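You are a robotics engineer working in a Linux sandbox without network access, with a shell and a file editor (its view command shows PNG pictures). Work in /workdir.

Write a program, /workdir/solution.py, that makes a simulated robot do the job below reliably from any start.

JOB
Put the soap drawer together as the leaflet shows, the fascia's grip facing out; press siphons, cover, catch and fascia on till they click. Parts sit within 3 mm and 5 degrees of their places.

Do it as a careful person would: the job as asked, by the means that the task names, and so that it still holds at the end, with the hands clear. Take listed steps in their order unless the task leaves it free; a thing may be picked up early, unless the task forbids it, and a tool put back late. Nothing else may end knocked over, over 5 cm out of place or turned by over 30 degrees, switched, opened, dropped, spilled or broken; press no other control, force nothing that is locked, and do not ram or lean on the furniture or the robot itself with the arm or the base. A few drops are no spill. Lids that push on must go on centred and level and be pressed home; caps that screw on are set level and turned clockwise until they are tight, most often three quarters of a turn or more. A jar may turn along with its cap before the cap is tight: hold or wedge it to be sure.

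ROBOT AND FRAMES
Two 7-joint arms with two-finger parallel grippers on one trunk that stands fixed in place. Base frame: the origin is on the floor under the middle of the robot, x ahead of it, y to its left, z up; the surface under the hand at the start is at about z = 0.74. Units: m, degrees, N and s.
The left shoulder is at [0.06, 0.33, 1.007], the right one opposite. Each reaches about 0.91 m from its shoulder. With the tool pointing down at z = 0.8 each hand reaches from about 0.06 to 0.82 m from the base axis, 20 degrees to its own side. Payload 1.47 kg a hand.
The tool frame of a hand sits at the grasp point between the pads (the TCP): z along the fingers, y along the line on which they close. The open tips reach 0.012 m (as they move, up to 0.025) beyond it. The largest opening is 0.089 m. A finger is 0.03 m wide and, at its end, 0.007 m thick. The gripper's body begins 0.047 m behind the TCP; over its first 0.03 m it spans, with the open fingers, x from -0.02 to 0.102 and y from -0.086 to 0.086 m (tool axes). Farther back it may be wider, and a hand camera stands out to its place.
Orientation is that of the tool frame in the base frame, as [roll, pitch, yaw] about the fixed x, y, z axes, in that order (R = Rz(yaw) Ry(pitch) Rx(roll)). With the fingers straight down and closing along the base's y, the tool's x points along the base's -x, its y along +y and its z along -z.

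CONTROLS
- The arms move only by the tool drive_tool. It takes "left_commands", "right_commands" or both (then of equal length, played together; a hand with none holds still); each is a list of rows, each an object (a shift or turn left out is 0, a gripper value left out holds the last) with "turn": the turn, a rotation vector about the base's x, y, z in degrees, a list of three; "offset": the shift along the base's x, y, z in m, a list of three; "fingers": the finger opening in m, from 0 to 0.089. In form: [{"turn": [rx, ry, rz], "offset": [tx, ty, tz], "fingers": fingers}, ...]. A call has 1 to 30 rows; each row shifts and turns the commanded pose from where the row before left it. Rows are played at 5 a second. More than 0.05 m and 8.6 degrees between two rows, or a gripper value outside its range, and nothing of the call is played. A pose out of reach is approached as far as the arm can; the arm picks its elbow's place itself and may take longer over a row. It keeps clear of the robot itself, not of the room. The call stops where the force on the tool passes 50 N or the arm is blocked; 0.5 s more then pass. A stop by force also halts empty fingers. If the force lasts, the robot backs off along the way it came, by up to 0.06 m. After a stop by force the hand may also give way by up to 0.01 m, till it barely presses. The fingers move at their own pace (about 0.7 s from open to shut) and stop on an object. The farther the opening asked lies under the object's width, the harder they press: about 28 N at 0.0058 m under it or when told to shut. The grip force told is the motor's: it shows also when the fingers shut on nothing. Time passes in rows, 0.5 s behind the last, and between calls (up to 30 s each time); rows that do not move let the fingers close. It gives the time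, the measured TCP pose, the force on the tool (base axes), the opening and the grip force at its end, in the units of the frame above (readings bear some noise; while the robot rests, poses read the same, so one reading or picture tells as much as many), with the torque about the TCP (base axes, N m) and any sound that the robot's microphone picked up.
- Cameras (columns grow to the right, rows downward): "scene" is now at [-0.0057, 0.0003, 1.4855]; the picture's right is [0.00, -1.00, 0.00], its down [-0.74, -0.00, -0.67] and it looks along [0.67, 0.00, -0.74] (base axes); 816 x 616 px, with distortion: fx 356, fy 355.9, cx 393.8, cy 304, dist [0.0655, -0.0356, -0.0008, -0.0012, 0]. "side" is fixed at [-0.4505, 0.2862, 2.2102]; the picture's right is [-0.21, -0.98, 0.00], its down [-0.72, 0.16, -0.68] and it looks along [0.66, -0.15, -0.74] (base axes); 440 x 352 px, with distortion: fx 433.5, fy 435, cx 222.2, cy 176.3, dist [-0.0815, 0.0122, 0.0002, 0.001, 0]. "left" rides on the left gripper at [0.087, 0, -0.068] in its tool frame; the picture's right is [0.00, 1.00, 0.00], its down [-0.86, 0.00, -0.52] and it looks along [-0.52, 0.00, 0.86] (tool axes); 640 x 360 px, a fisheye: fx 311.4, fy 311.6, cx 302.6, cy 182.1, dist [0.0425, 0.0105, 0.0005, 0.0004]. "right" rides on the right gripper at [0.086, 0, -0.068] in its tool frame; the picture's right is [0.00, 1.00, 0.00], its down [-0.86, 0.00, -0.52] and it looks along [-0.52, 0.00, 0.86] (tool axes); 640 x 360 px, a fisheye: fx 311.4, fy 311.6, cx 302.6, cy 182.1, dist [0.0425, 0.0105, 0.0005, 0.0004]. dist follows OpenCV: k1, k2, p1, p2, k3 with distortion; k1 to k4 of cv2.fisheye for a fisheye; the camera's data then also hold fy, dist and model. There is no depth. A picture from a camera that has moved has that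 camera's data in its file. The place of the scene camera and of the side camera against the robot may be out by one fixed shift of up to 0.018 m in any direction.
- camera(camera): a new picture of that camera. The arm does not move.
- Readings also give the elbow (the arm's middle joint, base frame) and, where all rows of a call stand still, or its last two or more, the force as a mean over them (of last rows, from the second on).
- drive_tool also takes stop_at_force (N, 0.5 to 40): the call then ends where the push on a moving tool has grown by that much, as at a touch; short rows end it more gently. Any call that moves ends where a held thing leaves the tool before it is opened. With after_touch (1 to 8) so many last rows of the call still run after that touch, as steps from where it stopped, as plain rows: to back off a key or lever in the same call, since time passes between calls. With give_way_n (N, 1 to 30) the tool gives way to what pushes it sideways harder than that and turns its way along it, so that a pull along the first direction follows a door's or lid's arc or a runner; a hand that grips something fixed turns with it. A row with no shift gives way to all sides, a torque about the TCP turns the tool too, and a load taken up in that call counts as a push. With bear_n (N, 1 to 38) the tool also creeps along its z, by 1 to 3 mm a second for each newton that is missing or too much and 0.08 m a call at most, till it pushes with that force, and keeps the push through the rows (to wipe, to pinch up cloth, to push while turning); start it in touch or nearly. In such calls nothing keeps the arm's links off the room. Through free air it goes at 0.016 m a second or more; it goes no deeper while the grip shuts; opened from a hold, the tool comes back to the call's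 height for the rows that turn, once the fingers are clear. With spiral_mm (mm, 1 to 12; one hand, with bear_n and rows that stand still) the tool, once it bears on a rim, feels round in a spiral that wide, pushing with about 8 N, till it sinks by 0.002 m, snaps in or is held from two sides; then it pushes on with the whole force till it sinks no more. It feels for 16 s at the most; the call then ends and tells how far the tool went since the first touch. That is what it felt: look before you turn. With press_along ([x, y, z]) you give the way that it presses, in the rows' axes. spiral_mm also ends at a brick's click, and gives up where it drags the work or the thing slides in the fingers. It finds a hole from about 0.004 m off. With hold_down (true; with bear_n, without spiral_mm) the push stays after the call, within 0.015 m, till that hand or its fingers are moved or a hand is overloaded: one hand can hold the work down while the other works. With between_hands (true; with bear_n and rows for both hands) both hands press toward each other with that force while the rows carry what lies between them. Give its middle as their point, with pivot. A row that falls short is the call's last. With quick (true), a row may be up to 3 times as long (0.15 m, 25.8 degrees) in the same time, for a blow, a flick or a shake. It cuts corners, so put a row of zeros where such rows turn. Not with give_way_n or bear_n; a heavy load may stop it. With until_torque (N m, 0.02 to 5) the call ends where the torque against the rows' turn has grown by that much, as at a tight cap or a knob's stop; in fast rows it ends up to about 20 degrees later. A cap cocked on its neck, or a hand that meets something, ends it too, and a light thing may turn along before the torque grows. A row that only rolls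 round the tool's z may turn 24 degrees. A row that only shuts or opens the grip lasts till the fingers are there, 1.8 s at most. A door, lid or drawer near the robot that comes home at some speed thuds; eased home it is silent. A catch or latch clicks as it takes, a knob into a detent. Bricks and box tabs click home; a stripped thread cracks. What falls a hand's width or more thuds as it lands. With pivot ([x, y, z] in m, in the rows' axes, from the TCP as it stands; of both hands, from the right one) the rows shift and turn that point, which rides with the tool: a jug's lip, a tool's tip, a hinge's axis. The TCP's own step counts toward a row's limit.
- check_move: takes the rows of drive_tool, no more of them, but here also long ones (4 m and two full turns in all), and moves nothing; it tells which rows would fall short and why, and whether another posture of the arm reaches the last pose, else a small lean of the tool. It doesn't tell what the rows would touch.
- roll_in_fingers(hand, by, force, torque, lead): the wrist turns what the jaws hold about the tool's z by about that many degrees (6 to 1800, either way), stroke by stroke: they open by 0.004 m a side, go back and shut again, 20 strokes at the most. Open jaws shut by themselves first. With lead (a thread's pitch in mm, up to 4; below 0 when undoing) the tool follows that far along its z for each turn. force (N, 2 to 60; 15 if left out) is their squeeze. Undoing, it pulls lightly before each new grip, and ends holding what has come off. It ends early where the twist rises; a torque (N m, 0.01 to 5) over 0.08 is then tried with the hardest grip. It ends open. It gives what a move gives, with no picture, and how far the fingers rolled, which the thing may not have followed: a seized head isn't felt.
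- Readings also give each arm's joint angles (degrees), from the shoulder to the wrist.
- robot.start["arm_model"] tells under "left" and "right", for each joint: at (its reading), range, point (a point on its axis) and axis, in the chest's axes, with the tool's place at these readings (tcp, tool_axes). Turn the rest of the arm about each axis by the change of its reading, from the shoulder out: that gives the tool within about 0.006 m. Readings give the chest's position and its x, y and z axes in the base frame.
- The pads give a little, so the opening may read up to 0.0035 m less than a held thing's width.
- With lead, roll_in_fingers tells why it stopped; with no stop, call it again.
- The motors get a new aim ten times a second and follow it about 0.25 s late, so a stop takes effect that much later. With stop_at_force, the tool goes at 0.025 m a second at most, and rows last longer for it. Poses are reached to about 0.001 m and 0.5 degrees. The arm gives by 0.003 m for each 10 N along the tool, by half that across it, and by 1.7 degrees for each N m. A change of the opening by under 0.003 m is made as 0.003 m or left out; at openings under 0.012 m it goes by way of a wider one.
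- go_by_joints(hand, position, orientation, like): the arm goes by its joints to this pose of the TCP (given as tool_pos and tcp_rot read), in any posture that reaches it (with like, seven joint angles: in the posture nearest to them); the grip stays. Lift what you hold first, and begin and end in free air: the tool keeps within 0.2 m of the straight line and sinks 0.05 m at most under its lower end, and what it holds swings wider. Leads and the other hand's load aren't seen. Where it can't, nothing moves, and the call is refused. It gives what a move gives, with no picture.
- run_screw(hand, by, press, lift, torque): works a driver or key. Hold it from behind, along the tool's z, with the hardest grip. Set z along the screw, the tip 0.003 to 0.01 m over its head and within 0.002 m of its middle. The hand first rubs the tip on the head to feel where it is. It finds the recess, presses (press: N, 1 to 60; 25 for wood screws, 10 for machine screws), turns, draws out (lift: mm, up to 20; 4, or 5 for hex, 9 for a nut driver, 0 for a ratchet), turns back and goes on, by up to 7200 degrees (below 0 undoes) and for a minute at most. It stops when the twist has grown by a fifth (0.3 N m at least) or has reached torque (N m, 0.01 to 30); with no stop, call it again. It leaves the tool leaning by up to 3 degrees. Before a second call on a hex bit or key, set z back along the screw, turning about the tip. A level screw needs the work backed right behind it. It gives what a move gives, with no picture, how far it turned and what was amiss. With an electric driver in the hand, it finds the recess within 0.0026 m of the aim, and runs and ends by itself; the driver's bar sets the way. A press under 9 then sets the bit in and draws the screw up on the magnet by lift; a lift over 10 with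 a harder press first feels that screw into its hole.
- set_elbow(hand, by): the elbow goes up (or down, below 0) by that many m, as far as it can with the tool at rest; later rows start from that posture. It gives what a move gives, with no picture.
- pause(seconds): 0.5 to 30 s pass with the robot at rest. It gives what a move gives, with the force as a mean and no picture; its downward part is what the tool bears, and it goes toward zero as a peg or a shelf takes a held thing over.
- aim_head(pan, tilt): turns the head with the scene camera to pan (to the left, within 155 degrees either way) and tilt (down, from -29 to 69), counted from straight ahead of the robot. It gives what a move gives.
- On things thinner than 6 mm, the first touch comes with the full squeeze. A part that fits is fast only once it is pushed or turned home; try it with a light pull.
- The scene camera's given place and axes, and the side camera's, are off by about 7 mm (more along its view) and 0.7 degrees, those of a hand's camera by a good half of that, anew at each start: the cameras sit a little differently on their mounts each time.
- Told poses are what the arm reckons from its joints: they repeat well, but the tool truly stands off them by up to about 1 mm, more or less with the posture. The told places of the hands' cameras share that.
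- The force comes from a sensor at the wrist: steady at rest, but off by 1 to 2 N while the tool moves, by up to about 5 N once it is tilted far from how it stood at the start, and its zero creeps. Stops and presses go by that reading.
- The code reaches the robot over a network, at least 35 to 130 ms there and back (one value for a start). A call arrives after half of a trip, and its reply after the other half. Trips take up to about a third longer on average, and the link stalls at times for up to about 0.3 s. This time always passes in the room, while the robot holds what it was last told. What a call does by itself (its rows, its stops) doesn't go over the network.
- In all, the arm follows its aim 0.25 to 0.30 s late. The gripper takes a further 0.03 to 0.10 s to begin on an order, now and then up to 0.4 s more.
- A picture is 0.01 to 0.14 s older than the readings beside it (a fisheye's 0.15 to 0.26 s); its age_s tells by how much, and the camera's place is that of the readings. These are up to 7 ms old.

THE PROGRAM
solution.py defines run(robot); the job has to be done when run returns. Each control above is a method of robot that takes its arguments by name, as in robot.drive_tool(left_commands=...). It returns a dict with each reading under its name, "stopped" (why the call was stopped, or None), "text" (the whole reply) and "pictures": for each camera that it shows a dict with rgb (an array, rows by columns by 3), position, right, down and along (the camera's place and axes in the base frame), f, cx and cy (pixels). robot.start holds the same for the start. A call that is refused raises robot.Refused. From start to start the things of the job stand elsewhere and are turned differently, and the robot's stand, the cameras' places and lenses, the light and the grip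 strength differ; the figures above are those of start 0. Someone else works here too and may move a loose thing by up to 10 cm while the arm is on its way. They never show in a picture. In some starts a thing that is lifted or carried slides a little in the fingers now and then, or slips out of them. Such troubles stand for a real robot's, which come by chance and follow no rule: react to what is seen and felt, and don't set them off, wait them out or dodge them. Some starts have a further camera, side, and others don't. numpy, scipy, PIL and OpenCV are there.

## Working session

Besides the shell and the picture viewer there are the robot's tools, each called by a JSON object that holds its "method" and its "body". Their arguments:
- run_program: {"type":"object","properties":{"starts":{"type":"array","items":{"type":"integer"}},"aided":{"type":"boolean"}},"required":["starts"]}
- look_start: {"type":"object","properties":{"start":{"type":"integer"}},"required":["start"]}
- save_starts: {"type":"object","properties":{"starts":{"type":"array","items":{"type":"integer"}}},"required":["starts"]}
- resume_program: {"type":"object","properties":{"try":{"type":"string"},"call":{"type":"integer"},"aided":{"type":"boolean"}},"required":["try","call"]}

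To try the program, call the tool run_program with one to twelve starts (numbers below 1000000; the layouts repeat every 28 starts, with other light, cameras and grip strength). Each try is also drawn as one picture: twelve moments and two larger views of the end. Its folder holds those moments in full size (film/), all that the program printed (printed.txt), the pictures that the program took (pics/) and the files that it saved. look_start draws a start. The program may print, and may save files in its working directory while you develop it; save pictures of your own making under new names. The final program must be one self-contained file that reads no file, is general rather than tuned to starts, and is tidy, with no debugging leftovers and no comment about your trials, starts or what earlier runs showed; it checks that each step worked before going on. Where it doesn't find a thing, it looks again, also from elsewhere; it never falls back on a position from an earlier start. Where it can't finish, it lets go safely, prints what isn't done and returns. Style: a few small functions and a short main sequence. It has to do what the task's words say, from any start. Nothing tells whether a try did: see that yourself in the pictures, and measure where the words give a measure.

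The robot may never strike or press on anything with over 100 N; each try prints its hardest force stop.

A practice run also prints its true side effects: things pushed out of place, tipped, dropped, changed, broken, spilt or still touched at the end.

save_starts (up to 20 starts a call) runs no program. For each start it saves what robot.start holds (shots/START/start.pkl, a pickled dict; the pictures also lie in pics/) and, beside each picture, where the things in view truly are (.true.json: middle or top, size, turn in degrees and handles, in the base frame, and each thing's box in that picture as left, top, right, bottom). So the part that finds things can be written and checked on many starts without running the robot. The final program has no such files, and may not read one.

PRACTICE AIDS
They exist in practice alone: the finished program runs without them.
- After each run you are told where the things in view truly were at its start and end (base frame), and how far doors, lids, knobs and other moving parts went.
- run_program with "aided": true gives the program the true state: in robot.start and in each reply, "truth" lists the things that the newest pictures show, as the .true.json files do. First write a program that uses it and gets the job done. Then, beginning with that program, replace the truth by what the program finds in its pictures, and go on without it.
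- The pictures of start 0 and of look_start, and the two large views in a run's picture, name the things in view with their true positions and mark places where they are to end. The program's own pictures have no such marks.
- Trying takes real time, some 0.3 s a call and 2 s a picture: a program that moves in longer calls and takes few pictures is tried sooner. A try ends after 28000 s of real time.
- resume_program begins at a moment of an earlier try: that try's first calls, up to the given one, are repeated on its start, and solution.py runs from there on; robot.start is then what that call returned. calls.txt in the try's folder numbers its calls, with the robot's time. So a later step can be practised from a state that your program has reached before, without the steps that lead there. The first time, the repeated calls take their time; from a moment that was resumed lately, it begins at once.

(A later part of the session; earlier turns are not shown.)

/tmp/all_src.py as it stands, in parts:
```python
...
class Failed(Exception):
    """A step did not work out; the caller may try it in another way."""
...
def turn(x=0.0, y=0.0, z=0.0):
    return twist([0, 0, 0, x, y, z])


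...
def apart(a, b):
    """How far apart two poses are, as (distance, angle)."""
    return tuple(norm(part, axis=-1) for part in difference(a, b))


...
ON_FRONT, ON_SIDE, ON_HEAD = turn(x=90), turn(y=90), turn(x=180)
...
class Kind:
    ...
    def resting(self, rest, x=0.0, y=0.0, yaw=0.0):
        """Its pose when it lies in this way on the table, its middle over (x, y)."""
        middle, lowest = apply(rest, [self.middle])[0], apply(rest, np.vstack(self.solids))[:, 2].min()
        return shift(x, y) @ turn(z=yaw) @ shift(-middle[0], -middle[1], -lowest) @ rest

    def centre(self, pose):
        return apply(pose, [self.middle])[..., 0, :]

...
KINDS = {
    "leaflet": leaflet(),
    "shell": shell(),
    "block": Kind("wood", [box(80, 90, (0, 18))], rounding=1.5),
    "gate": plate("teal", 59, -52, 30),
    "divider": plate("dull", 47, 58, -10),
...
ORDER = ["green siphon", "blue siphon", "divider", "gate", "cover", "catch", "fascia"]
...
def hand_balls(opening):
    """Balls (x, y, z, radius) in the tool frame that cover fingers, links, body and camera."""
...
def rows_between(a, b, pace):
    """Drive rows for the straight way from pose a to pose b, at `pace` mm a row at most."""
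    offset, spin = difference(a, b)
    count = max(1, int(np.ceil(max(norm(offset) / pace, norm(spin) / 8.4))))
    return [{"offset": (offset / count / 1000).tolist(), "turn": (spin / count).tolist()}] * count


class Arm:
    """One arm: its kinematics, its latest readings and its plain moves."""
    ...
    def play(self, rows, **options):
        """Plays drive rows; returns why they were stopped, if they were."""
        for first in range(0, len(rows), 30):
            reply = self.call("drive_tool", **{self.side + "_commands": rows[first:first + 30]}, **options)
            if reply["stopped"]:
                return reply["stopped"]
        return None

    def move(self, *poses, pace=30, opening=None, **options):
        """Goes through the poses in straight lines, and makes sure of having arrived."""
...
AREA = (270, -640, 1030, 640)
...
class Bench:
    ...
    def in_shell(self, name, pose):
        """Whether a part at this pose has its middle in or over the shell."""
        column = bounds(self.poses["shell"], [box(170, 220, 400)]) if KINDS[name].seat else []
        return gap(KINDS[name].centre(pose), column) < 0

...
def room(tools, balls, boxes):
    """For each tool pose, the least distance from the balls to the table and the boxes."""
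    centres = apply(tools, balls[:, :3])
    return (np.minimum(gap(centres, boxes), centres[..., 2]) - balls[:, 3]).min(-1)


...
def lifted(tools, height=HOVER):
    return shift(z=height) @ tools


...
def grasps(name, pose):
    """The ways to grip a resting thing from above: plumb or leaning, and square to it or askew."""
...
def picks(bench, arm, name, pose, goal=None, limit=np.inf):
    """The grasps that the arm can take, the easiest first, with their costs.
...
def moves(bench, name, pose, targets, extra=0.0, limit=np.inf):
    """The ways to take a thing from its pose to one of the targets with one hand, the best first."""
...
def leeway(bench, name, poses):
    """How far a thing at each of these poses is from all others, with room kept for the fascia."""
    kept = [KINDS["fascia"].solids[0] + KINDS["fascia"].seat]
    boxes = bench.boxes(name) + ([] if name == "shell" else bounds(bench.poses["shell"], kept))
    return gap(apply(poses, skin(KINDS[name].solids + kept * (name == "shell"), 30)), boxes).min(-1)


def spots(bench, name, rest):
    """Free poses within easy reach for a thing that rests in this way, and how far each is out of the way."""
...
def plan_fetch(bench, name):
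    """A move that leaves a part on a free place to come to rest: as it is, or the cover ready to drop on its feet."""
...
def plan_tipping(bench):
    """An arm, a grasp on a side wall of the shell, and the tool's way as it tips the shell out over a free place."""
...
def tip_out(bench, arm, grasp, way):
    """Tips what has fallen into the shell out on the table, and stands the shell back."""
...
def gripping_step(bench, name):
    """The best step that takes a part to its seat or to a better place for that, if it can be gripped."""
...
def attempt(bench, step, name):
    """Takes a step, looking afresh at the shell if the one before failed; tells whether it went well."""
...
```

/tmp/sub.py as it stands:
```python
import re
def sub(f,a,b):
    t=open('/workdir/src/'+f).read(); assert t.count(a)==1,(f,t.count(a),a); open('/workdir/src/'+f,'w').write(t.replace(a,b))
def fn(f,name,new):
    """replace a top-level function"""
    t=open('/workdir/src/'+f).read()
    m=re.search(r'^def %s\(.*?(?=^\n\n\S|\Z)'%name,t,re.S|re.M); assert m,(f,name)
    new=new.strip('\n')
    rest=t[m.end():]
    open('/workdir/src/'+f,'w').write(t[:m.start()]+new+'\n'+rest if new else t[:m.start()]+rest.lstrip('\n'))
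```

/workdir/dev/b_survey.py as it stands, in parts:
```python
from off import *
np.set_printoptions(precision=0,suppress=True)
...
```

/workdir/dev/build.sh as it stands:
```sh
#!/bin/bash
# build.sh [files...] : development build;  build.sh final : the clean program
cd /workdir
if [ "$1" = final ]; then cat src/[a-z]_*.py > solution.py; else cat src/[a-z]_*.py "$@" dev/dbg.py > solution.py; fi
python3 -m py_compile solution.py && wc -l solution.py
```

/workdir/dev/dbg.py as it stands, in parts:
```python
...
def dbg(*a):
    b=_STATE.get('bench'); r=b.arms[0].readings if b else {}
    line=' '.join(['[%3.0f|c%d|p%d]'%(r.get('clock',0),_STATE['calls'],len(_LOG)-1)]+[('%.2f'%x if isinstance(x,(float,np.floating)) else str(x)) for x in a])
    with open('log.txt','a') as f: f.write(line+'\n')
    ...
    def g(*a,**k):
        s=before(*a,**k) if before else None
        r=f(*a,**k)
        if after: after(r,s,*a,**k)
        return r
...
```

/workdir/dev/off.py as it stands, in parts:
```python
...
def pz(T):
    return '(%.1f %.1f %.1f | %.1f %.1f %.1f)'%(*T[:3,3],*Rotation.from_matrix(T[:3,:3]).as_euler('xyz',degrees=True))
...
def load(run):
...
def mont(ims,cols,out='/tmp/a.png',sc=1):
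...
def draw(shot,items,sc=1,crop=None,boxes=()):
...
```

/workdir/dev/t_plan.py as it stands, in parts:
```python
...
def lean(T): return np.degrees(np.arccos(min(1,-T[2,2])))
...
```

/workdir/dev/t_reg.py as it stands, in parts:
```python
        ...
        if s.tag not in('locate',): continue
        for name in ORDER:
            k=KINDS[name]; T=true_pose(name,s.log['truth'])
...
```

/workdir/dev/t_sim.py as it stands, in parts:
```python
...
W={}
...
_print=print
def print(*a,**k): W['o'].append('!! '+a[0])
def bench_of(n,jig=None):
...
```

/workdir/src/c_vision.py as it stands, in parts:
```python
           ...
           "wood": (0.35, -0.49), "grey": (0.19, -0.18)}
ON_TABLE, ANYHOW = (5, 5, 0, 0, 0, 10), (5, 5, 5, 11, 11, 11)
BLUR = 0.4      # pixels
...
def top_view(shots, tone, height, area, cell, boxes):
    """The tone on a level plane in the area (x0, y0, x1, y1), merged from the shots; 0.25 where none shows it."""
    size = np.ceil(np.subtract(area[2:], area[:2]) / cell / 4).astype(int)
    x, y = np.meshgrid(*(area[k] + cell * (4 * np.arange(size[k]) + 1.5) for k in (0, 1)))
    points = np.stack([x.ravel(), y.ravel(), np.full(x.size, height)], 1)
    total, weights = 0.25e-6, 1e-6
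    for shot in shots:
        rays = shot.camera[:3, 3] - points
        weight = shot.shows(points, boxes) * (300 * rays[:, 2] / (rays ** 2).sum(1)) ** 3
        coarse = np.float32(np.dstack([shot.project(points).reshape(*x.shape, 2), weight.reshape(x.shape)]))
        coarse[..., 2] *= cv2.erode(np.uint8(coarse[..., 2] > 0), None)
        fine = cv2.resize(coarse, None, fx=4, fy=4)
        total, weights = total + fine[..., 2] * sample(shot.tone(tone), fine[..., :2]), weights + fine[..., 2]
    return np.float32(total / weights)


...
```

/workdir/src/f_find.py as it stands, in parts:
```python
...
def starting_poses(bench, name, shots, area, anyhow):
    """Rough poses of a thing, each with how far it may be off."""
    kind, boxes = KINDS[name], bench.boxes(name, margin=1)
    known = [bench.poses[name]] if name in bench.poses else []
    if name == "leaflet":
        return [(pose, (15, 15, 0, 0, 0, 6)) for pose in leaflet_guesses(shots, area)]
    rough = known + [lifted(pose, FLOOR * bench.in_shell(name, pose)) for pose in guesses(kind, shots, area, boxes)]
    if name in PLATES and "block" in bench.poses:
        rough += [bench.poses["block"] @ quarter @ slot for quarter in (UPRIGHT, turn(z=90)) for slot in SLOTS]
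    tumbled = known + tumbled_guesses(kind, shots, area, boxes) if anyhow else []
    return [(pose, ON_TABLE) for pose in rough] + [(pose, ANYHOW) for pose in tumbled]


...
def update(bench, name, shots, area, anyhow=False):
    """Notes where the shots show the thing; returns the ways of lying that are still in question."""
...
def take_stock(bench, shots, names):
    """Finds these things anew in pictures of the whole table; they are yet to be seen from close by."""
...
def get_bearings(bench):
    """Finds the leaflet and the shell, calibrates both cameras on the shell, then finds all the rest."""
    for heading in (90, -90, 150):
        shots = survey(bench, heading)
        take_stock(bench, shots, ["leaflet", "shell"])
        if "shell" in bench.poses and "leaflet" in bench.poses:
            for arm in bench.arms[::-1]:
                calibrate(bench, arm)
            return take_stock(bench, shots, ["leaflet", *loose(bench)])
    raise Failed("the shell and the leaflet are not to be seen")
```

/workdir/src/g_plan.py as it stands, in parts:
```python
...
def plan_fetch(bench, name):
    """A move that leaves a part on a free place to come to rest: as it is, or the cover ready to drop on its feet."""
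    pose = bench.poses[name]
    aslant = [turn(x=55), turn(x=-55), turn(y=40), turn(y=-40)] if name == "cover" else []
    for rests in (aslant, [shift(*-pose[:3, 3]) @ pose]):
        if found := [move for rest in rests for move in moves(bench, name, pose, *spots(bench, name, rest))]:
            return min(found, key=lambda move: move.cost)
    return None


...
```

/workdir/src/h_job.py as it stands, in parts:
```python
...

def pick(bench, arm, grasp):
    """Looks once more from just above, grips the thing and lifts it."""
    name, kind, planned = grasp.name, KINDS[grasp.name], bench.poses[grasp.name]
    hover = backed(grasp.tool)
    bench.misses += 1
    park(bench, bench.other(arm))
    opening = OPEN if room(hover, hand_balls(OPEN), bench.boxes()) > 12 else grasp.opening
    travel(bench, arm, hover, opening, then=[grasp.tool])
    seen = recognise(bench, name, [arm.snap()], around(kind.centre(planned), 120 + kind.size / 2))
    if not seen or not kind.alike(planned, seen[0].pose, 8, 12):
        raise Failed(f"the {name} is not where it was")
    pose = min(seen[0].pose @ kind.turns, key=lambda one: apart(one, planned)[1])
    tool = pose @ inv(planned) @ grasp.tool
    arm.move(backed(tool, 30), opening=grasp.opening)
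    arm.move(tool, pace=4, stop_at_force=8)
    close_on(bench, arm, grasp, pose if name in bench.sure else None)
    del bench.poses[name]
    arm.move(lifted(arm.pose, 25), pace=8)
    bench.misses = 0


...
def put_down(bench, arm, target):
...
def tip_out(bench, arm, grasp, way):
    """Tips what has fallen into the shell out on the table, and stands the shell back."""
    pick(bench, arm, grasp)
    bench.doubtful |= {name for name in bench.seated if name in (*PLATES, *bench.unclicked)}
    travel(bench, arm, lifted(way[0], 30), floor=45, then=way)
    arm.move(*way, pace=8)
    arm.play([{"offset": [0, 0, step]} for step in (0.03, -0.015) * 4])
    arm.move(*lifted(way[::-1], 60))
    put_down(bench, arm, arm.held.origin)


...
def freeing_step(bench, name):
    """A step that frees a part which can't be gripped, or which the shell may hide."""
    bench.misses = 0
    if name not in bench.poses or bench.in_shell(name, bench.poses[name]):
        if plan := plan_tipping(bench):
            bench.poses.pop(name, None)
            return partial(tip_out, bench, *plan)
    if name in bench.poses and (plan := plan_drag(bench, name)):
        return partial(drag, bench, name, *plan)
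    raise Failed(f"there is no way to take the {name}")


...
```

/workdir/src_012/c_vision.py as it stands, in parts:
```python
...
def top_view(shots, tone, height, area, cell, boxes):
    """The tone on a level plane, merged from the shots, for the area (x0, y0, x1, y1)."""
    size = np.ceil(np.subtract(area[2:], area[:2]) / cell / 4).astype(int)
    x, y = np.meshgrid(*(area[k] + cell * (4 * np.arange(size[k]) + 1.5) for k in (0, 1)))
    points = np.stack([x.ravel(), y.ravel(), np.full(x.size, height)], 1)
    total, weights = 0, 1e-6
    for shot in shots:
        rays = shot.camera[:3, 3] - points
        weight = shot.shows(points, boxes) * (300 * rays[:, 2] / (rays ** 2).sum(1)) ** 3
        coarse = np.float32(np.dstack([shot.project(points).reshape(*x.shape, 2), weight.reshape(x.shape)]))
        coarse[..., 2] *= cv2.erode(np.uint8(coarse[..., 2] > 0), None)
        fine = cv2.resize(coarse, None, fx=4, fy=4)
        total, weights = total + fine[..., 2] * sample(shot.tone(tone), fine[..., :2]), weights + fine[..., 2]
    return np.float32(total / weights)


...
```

```bash
cd /workdir/dev; cat > /tmp/e4.py <<'EOF'
exec(open('/tmp/sub.py').read())
sub('c_vision.py','total, weights = 0.25e-6, 1e-6','total, weights = 0, 1e-6')
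sub('c_vision.py','''"""The tone on a level plane in the area (x0, y0, x1, y1), merged from the shots; 0.25 where none shows it."""''','''"""The tone on a level plane, merged from the shots, for the area (x0, y0, x1, y1)."""''')
sub('c_vision.py','ON_TABLE, ANYHOW = (5, 5, 0, 0, 0, 10), (5, 5, 5, 11, 11, 11)','ON_TABLE, WIDE, ANYHOW = (5, 5, 0, 0, 0, 10), (15, 15, 0, 0, 0, 6), (5, 5, 5, 11, 11, 11)')
sub('f_find.py','[(pose, (15, 15, 0, 0, 0, 6)) for','[(pose, WIDE) for')
sub('f_find.py','return [(pose, ON_TABLE) for pose in rough]','return [(pose, WIDE if name == "fascia" else ON_TABLE) for pose in rough]')
EOF
python3 /tmp/e4.py; sed -i "s/for name in ORDER:/for name in (sys.argv[2:] or ORDER):/" t_reg.py; (python3 - 0 fascia < t_reg.py > /tmp/s1.txt 2>&1 & python3 - 1 fascia < t_reg.py > /tmp/s2.txt 2>&1; wait); cat /tmp/s1.txt /tmp/s2.txt | sed 's/np.float64//g' | grep -v " gate "
sed -i "s/^from off import \*/exec(open('\/workdir\/dev\/off.py').read())/" b_survey.py
(python3 - "['014_start%d'%n for n in range(84,90)]" < b_survey.py > /tmp/s1.txt 2>&1 & python3 - "['014_start%d'%n for n in range(90,96)]" < b_survey.py > /tmp/s2.txt 2>&1; wait); cat /tmp/s1.txt /tmp/s2.txt | cut -c1-230
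```

```text
{'fascia': 'YYYYYYYYYYYY'}
63 54 fascia [((0.63), (0.63), 1, 8), ((0.63), (0.63), 1, 8)]
{'fascia': 'YYYYYYNYYYYYYYYY'}
start84 | leaf 0.50 [936. -61.] | shel 0.63 4 | bloc 0.90 [621. 260.] | gate 0.56 5 | divi 0.54 5 | cove 0.75 5 | fasc 0.94 5 | gree 0.80 5 | blue 0.74+1 5 | catc 0.81+3 4 | 58s
start85 | leaf 0.23 [938.  61.] | shel 0.33 3 | bloc 0.68 3 | gate 0.51 2 | divi 0.50 2 | cove 0.72 6 | fasc 0.94+1 6 | gree 0.78+1 6 | blue 0.68+1 4 | catc 0.46+16 1 | 53s
start86 | leaf 0.72 [884. -78.] | shel 0.80 4 | bloc 0.76 4 | gate 0.49 3 | divi 0.49 3 | cove 0.61 3 | fasc 0.81+2 4 | gree 0.84 4 | blue 0.71+1 3 | catc 0.76+6 3 | 52s
start87 | leaf 0.55 [901. -18.] | shel 0.57 5 | bloc 0.69 4 | gate 0.57 4 | divi 0.54 6 | cove 0.72 7 | fasc 0.82 3 | gree 0.73 6 | blue 0.63 4 | catc 0.74 7 | 52s
start88 | leaf 0.66 [ 948. -105.] | shel 0.69 5 | bloc 0.78 2 | gate 0.50 3 | divi 0.64 3 | cove 0.71 7 | fasc 0.66+3 3 | gree 0.72 5 | blue 0.73 4 | catc 0.81+5 7 | 52s
start89 | leaf 0.54 [909. -91.] | shel 0.49 4 | bloc 0.65 [664. 348.] | gate 0.44 6 | divi 0.52 8 | cove 0.70 3 | fasc 0.64+1 11 | gree 0.79 3 | blue 0.70+1 8 | catc 0.65 2 | 51s
start90 | leaf 0.71 [ 902. -144.] | shel 0.62 5 | bloc 0.77 0 | gate 0.35 3 | divi 0.51 1 | cove 0.76 5 | fasc 0.88+1 2 | gree 0.74+1 5 | blue 0.66 4 | catc 0.71+7 5 | 58s
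start91 | leaf 0.85 [ 880. -153.] | shel 0.58 4 | bloc 0.73 4 | gate 0.50 5 | divi 0.47 3 | cove 0.65 4 | fasc 0.88+1 3 | gree 0.67+2 4 | blue 0.69+1 3 | catc 0.71+6 4 | 53s
start92 | leaf 0.52 [941. -74.] | shel 0.64 3 | bloc 0.79 [748. 247.] | gate 0.48 4 | divi 0.60 5 | cove 0.59 6 | fasc 0.87+2 3 | gree 0.67+1 4 | blue 0.85+1 3 | catc 0.55+18 3 | 52s
start93 | leaf 0.72 [924.  34.] | shel 0.66 3 | bloc 0.82 4 | gate 0.51 2 | divi 0.56 2 | cove 0.71 3 | fasc 0.80+1 3 | gree 0.74+1 3 | blue 0.85+1 3 | catc 0.76+5 2 | 52s
start94 | leaf 0.59 [854. -80.] | shel 0.59 4 | bloc 0.66 [703. 269.] | gate 0.49 4 | divi 0.46 5 | cove 0.63 4 | fasc 0.59 6 | gree 0.69+1 1 | blue 0.78 6 | catc 0.66+11 0 | 51s
start95 | leaf 0.55 [ 888. -170.] | shel 0.63 6 | bloc 0.63 7 | gate 0.71 6 | divi 0.59 7 | cove 0.66 7 | fasc 0.81+1 6 | gree 0.62 7 | blue 0.77 7 | catc 0.63+6 6 | 51s
```

```bash
cd /workdir/runs; for d in 012_* 013_* 014_*; do echo -n "$(grep -m2 'see leaflet' $d/log.txt | awk '{for(i=1;i<=NF;i++) if($i=="leaflet") printf "%s ", substr($(i+1),2,4)}')| "; done; echo; cd ../dev; cat > /tmp/v.py <<'EOF'
exec(open('/workdir/dev/off.py').read())
S=load('014_start85'); last=S[13].log; k=KINDS['leaflet']
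for s in S[:4]:
    a=[x for x in S[12:] if x.arm.side==s.arm.side][0].arm; s.arm.mount=a.mount; s.arm.table=a.table
p=last['poses']['leaflet']; print(pz(p))
mont([draw(s,[(k,p)]) for s in S[:4]],2)
EOF
python3 - < /tmp/v.py
```

```text
0.70 0.69 | 0.57 0.60 | 0.60 0.74 | 0.61 0.69 | 0.60 0.56 | 0.55 0.78 | 0.38 0.63 | 0.68 0.56 | 0.85 0.75 | 0.67 0.70 | 0.40 0.59 | 0.64 0.73 | 0.52 0.63 | 0.55 0.74 | 0.64 0.61 | 0.63 0.67 | 0.62 0.76 | 0.52 0.71 | 0.42 0.72 | 0.60 0.72 | 0.48 0.71 | 0.47 0.66 | 0.67 0.64 | 0.78 0.78 | 0.50 0.69 | 0.23 0.57 | 0.72 0.54 | 0.55 0.61 | 0.66 0.67 | 0.54 0.75 | 0.71 0.83 | 0.85 0.79 | 0.52 0.57 | 0.72 0.65 | 0.59 0.73 | 0.55 0.50 | 
(857.4 -12.1 0.0 | 0.0 0.0 -90.6)
```

View /tmp/a.png

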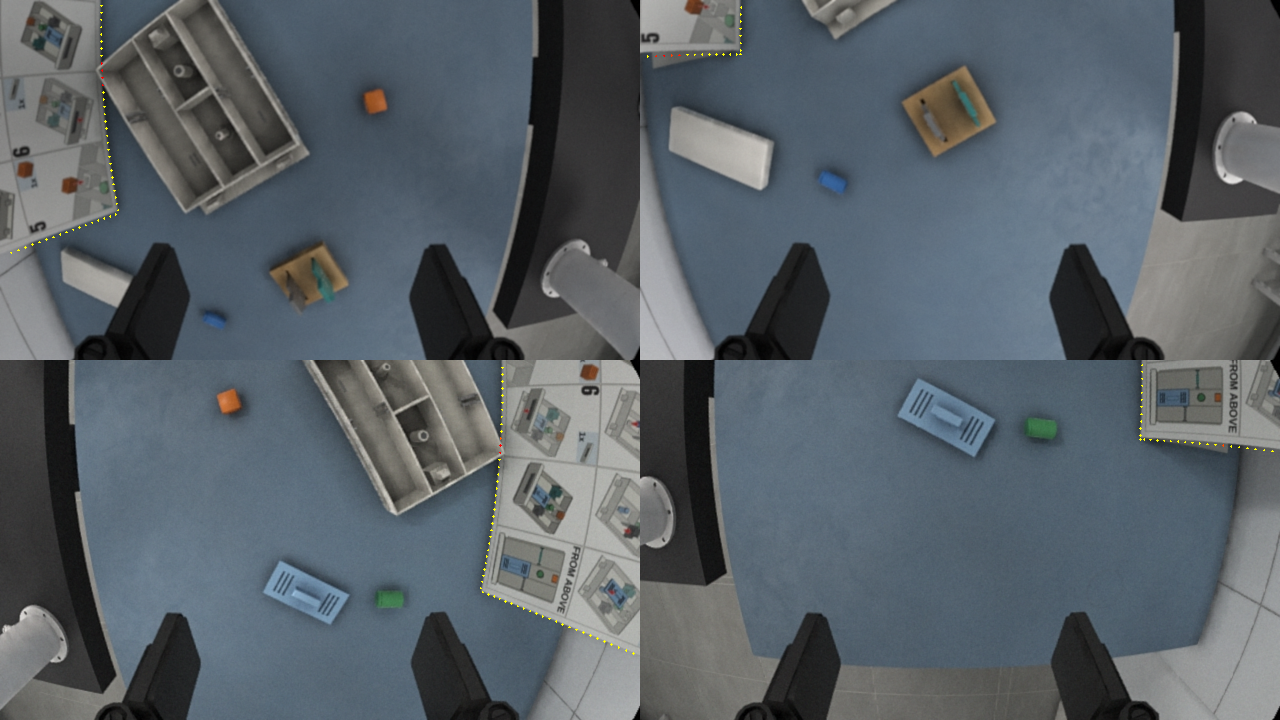

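```bash
cd /workdir/dev; cat > /tmp/e4.py <<'EOF'
exec(open('/tmp/sub.py').read())
sub('f_find.py','''        take_stock(bench, shots, ["leaflet", "shell"])
''','''        for name, chosen in product(("leaflet", "shell"), (shots, shots[:2], shots[2:])):
            if name not in bench.poses:
                update(bench, name, chosen, AREA)
''')
EOF
python3 /tmp/e4.py
cat > t_flip.py <<'EOF'
A=sys.argv[1:] if 'sys' in dir() else __import__('sys').argv[1:]
__import__('sys').argv=['x']
exec(open('/workdir/dev/t_sim.py').read())
for n in eval(A[0]):
    b=bench_of(n); attempt(b,bring_near,'shell'); k=KINDS['cover']; rng=np.random.default_rng(n); out=[]
    for rest in k.rests[1:]:
        while True:
            p=k.resting(rest,rng.uniform(380,760),rng.uniform(-400,400),rng.uniform(0,360))
            if leeway(b,'cover',p)>15 and not b.in_shell('cover',p): break
        b.poses['cover']=p; b.sure.add('cover'); t=time.time(); W['o']=[]
        st=gripping_step(b,'cover')
        if st:
            try: st()
            except Failed as e: W['o'].append('FAIL %s'%e)
        out.append('%s %s t%.0f %.0fs'%(k.centre(p)[:2].round(),W['o'],np.degrees(np.arccos(np.clip(b.poses.get('cover',p)[2,2],-1,1))),time.time()-t))
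    t=time.time(); W['o']=[]; plan=plan_tipping(b)
    if plan:
        try: tip_out(b,*plan)
        except Failed as e: W['o'].append('FAIL %s'%e)
    out.append('TIP %s %.0fs'%(plan and (plan[0].side,plan[2][0][:2,3].round(),'lean %.0f %.0f %.0f'%(lean(plan[1].tool),lean(plan[2][0]),lean(plan[2][-1])),W['o']),time.time()-t))
    _print(n,*out,sep='\n   ',flush=True)
EOF
(timeout 560 python3 - "range(0,7)" < t_flip.py > /tmp/s1.txt 2>&1 & timeout 560 python3 - "range(7,14)" < t_flip.py > /tmp/s2.txt 2>&1; wait); cat /tmp/s1.txt /tmp/s2.txt | cut -c1-200
```

```text
/tmp/all_src.py:1594: UserWarning: Gimbal lock detected. Setting third angle to zero since it is not possible to uniquely determine all angles.
  arm.move(*way, pace=8)
/tmp/all_src.py:1595: UserWarning: Gimbal lock detected. Setting third angle to zero since it is not possible to uniquely determine all angles.
  arm.play([{"offset": [0, 0, step]} for step in (0.03, -0.015) * 4])
0
   [386. 251.] ['MOVE cover l c4.1 lean 0>0 w55 g3.0 at(440,270)'] t180 5s
   [735. 253.] [] t143 2s
   TIP ('right', array([ 616., -552.]), 'lean 45 45 90', []) 23s
1
   [ 740. -151.] ['MOVE cover r c4.7 lean 15>15 w55 g3.4 at(560,-300)'] t180 4s
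   [695. -73.] ['MOVE cover l c5.4 lean 53>50 w10 g3.7 at(418,150)'] t40 9s
   TIP ('right', array([ 352., -490.]), 'lean 45 45 90', []) 19s
2
   [ 479. -161.] ['MOVE cover r c3.6 lean 0>0 w55 g3.0 at(440,-90)'] t180 4s
   [ 451. -356.] ['MOVE cover r c5.0 lean 53>50 w10 g3.7 at(357,-146)'] t40 8s
   TIP None 2s
Traceback (most recent call last):
  File "<stdin>", line 18, in <module>
  File "/tmp/all_src.py", line 1597, in tip_out
    put_down(bench, arm, arm.held.origin)
    ~~~~~~~~^^^^^^^^^^^^^^^^^^^^^^^^^^^^^
  File "/tmp/all_src.py", line 1544, in put_down
    name, tool = arm.held.name, target @ inv(arm.held.hold)
                                ~~~~~~~^~~~~~~~~~~~~~~~~~~~
ValueError: matmul: Input operand 0 does not have enough dimensions (has 0, gufunc core with signature (n?,k),(k,m?)->(n?,m?) requires 1)
/tmp/all_src.py:1594: UserWarning: Gimbal lock detected. Setting third angle to zero since it is not possible to uniquely determine all angles.
  arm.move(*way, pace=8)
/tmp/all_src.py:1595: UserWarning: Gimbal lock detected. Setting third angle to zero since it is not possible to uniquely determine all angles.
  arm.play([{"offset": [0, 0, step]} for step in (0.03, -0.015) * 4])
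Traceback (most recent call last):
  File "<stdin>", line 18, in <module>
  File "/tmp/all_src.py", line 1597, in tip_out
    put_down(bench, arm, arm.held.origin)
    ~~~~~~~~^^^^^^^^^^^^^^^^^^^^^^^^^^^^^
  File "/tmp/all_src.py", line 1544, in put_down
    name, tool = arm.held.name, target @ inv(arm.held.hold)
                                ~~~~~~~^~~~~~~~~~~~~~~~~~~~
ValueError: matmul: Input operand 0 does not have enough dimensions (has 0, gufunc core with signature (n?,k),(k,m?)->(n?,m?) requires 1)
```

```bash
cd /workdir/dev; cat > /tmp/e4.py <<'EOF'
exec(open('/tmp/sub.py').read())
sub('h_job.py','''    pick(bench, arm, grasp)
    bench.doubtful |=''','''    place = bench.poses["shell"]
    pick(bench, arm, grasp)
    bench.doubtful |=''')
sub('h_job.py','''    arm.move(*lifted(way[::-1], 60))
    put_down(bench, arm, arm.held.origin)''','''    arm.move(*lifted(way[::-1], 60))
    put_down(bench, arm, place)''')
EOF
python3 /tmp/e4.py
cat > /tmp/v.py <<'EOF'
import sys; sys.argv=['x']
exec(open('/workdir/dev/t_sim.py').read())
b=bench_of(2); attempt(b,bring_near,'shell'); k=KINDS['cover']
for yaw in (0,45,90,135):
  p=k.resting(ON_HEAD,500,-200,yaw); b.poses['cover']=p
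  for rest in (turn(x=55),turn(x=-55),turn(x=65),turn(x=-65)):
    G=[g for g in grasps('cover',p) if room(k.resting(rest)@inv(g.hold),hand_balls(g.width),[])>1.5]
    P=[x for a in b.arms for x in picks(b,a,'cover',p,k.resting(rest))]
    _print(yaw,pz(rest),len(G),sorted({(round(lean(g.tool)),round(lean(k.resting(rest)@inv(g.hold)))) for g in G})[:4],len(P),len(moves(b,'cover',p,*spots(b,'cover',rest))))
EOF
python3 - < /tmp/v.py
```

```text
0 (0.0 0.0 0.0 | 55.0 0.0 0.0) 20 [(45, 80), (58, 67)] 4 0
0 (0.0 0.0 0.0 | -55.0 0.0 0.0) 20 [(45, 80), (58, 67)] 10 0
0 (0.0 0.0 0.0 | 65.0 0.0 0.0) 40 [(35, 80), (45, 70), (58, 57)] 11 228
0 (0.0 0.0 0.0 | -65.0 0.0 0.0) 40 [(35, 80), (45, 70), (58, 57)] 26 380
45 (0.0 0.0 0.0 | 55.0 0.0 0.0) 20 [(45, 80), (58, 67)] 3 0
45 (0.0 0.0 0.0 | -55.0 0.0 0.0) 20 [(45, 80), (58, 67)] 10 0
45 (0.0 0.0 0.0 | 65.0 0.0 0.0) 40 [(35, 80), (45, 70), (58, 57)] 8 228
45 (0.0 0.0 0.0 | -65.0 0.0 0.0) 40 [(35, 80), (45, 70), (58, 57)] 26 380
90 (0.0 0.0 0.0 | 55.0 0.0 0.0) 20 [(45, 80), (58, 67)] 0 0
90 (0.0 0.0 0.0 | -55.0 0.0 0.0) 20 [(45, 80), (58, 67)] 9 0
90 (0.0 0.0 0.0 | 65.0 0.0 0.0) 40 [(35, 80), (45, 70), (58, 57)] 0 0
90 (0.0 0.0 0.0 | -65.0 0.0 0.0) 40 [(35, 80), (45, 70), (58, 57)] 23 334
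135 (0.0 0.0 0.0 | 55.0 0.0 0.0) 20 [(45, 80), (58, 67)] 6 0
135 (0.0 0.0 0.0 | -55.0 0.0 0.0) 20 [(45, 80), (58, 67)] 2 0
135 (0.0 0.0 0.0 | 65.0 0.0 0.0) 40 [(35, 80), (45, 70), (58, 57)] 12 350
135 (0.0 0.0 0.0 | -65.0 0.0 0.0) 40 [(35, 80), (45, 70), (58, 57)] 4 218
```

```bash
cd /workdir/dev; sed -i 's/turn(x=55), turn(x=-55)/turn(x=65), turn(x=-65)/' ../src/g_plan.py; sed -i "s/^W={}/import warnings; warnings.filterwarnings('ignore')\nW={}/" t_sim.py
(timeout 570 python3 - "range(0,7)" < t_flip.py > /tmp/s1.txt 2>&1 & timeout 570 python3 - "range(7,14)" < t_flip.py > /tmp/s2.txt 2>&1; wait); cat /tmp/s1.txt /tmp/s2.txt | cut -c1-200
```

```text
0
   [386. 251.] ['MOVE cover l c5.9 lean 35>80 w55 g3.9 at(446,280)'] t65 5s
   [735. 253.] [] t143 4s
   TIP ('right', array([ 616., -552.]), 'lean 45 45 90', []) 22s
1
   [ 740. -151.] ['MOVE cover r c6.0 lean 35>80 w55 g3.9 at(560,-312)'] t65 3s
   [695. -73.] ['MOVE cover l c5.4 lean 53>50 w10 g3.7 at(418,150)'] t40 10s
   TIP ('right', array([ 352., -490.]), 'lean 45 45 90', []) 21s
2
   [ 479. -161.] ['MOVE cover r c5.2 lean 35>80 w55 g3.9 at(360,-66)'] t65 6s
   [ 451. -356.] ['MOVE cover r c5.2 lean 53>50 w10 g3.7 at(354,-143)'] t40 11s
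   TIP None 3s
3
   [423. -87.] ['MOVE cover r c6.0 lean 45>70 w55 g4.1 at(362,-90)'] t65 5s
   [ 743. -173.] ['MOVE cover r c6.0 lean 53>50 w10 g3.7 at(358,-90)'] t40 10s
   TIP ('right', array([ 616., -492.]), 'lean 45 45 90', []) 21s
4
   [411.  86.] ['MOVE cover l c5.6 lean 35>80 w55 g3.9 at(386,130)'] t65 6s
   [520. 375.] ['MOVE cover l c5.7 lean 54>52 w10 g4.1 at(346,143)'] t40 10s
   TIP ('left', array([534., 552.]), 'lean 45 45 90', []) 21s
5
   [ 489. -357.] ['MOVE cover r c5.5 lean 35>80 w55 g3.9 at(506,-280)'] t65 4s
   [ 535. -364.] ['MOVE cover r c6.1 lean 58>55 w10 g4.4 at(530,-352)'] t40 12s
   TIP ('left', array([396., 524.]), 'lean 45 45 90', []) 17s
6
   [ 585. -125.] ['MOVE cover r c9.3 lean 35>80 w55 g7.6 at(536,-100)'] t65 4s
   [522. 390.] ['MOVE cover l c5.6 lean 54>52 w10 g4.1 at(530,398)'] t40 9s
   TIP ('right', array([ 654., -324.]), 'lean 45 45 90', []) 19s
7
   [382. 257.] ['MOVE cover l c5.5 lean 35>80 w55 g3.9 at(360,216)'] t65 5s
   [590. 396.] ['MOVE cover l c10.3 lean 47>76 w10 g8.6 at(482,390)'] t65 7s
   TIP ('right', array([ 516., -502.]), 'lean 45 45 90', []) 18s
8
   [504. 390.] ['MOVE cover l c5.3 lean 35>80 w55 g3.9 at(500,402)'] t65 4s
   [610. 117.] ['MOVE cover r c6.7 lean 60>59 w10 g4.6 at(632,90)'] t65 6s
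   TIP ('right', array([ 616., -542.]), 'lean 45 45 90', []) 18s
9
   [ 711. -171.] ['MOVE cover r c9.5 lean 35>80 w55 g7.6 at(360,-66)'] t65 5s
   [382. 264.] ['MOVE cover l c4.7 lean 53>50 w10 g3.7 at(354,233)'] t40 7s
   TIP ('right', array([ 516., -442.]), 'lean 45 45 90', []) 18s
10
   [ 704. -155.] ['MOVE cover r c10.2 lean 35>80 w55 g8.4 at(390,-96)'] t65 3s
   [ 577. -142.] ['MOVE cover l c7.1 lean 60>59 w10 g4.6 at(580,-204)'] t65 8s
   TIP ('right', array([ 307., -481.]), 'lean 45 45 90', []) 25s
11
   [ 391. -282.] ['MOVE cover r c7.1 lean 35>80 w55 g3.9 at(390,-354)'] t65 5s
   [ 407. -296.] ['MOVE cover r c5.1 lean 53>50 w10 g3.7 at(357,-274)'] t40 9s
   TIP ('left', array([396., 524.]), 'lean 45 45 90', []) 17s
12
   [475. 357.] ['MOVE cover l c6.1 lean 35>80 w55 g3.9 at(560,432)'] t65 4s
   [ 635. -308.] ['MOVE cover r c6.4 lean 60>59 w10 g4.6 at(572,-300)'] t65 5s
   TIP ('right', array([ 366., -542.]), 'lean 45 45 90', []) 24s
13
   [ 479. -338.] ['MOVE cover r c5.5 lean 35>80 w55 g3.9 at(476,-340)'] t65 5s
   [ 613. -398.] ['MOVE cover r c10.1 lean 56>50 w10 g8.5 at(550,-384)'] t65 5s
   TIP ('left', array([584., 552.]), 'lean 45 45 90', []) 21s
```

```bash
cd /workdir/dev; cat > /tmp/e4.py <<'EOF'
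exec(open('/tmp/sub.py').read())
sub('h_job.py','''            return partial(tip_out, bench, *plan)
''','''            return partial(tip_out, bench, *plan)
        if move := plan_fetch(bench, "shell"):
            return partial(carry_out, bench, move)
''')
EOF
python3 /tmp/e4.py
cat > p_drop.py <<'EOF'


# ---- practice only: lets parts fall on the way, to exercise the recovery
_DROP = {'done': set()}
_move = Arm.move
def _dropping(self, *poses, pace=30, opening=None, **options):
    name = self.held and self.held.name
    rng = _DROP.setdefault('rng', np.random.default_rng(int(abs(self.readings['right_joint angles'][0]) * 1000)))
    if name in ORDER and name not in _DROP['done'] and pace == 25 and apart(self.pose, poses[-1])[0] > 40:
        seat = any(f.function == 'line_up' for f in _in.stack(0)[1:9])
        if seat or rng.random() < 0.3:
            _DROP['done'].add(name)
            if rng.random() < {'cover': 0.7, 'fascia': 0.5}.get(name, 0.33):
                rows = [row for a, b in zip([self.pose, *poses], poses) for row in rows_between(a, b, pace)]
                cut = int(len(rows) * rng.uniform(0.25, 0.95))
                rows = rows[:cut] + [{**rows[cut], 'fingers': min(88, self.opening + 14) / 1000}] + rows[cut + 1:cut + 3]
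                self.held = None
                self.play(rows)
                dbg('DROPPED', name, pz(self.pose))
                raise Failed(f'the {name} was dropped for practice')
    return _move(self, *poses, pace=pace, opening=opening, **options)
Arm.move = _dropping
EOF
cd /workdir; bash dev/build.sh dev/p_drop.py; pgrep -af python | cut -c1-100
```

```text
1910 solution.py
```

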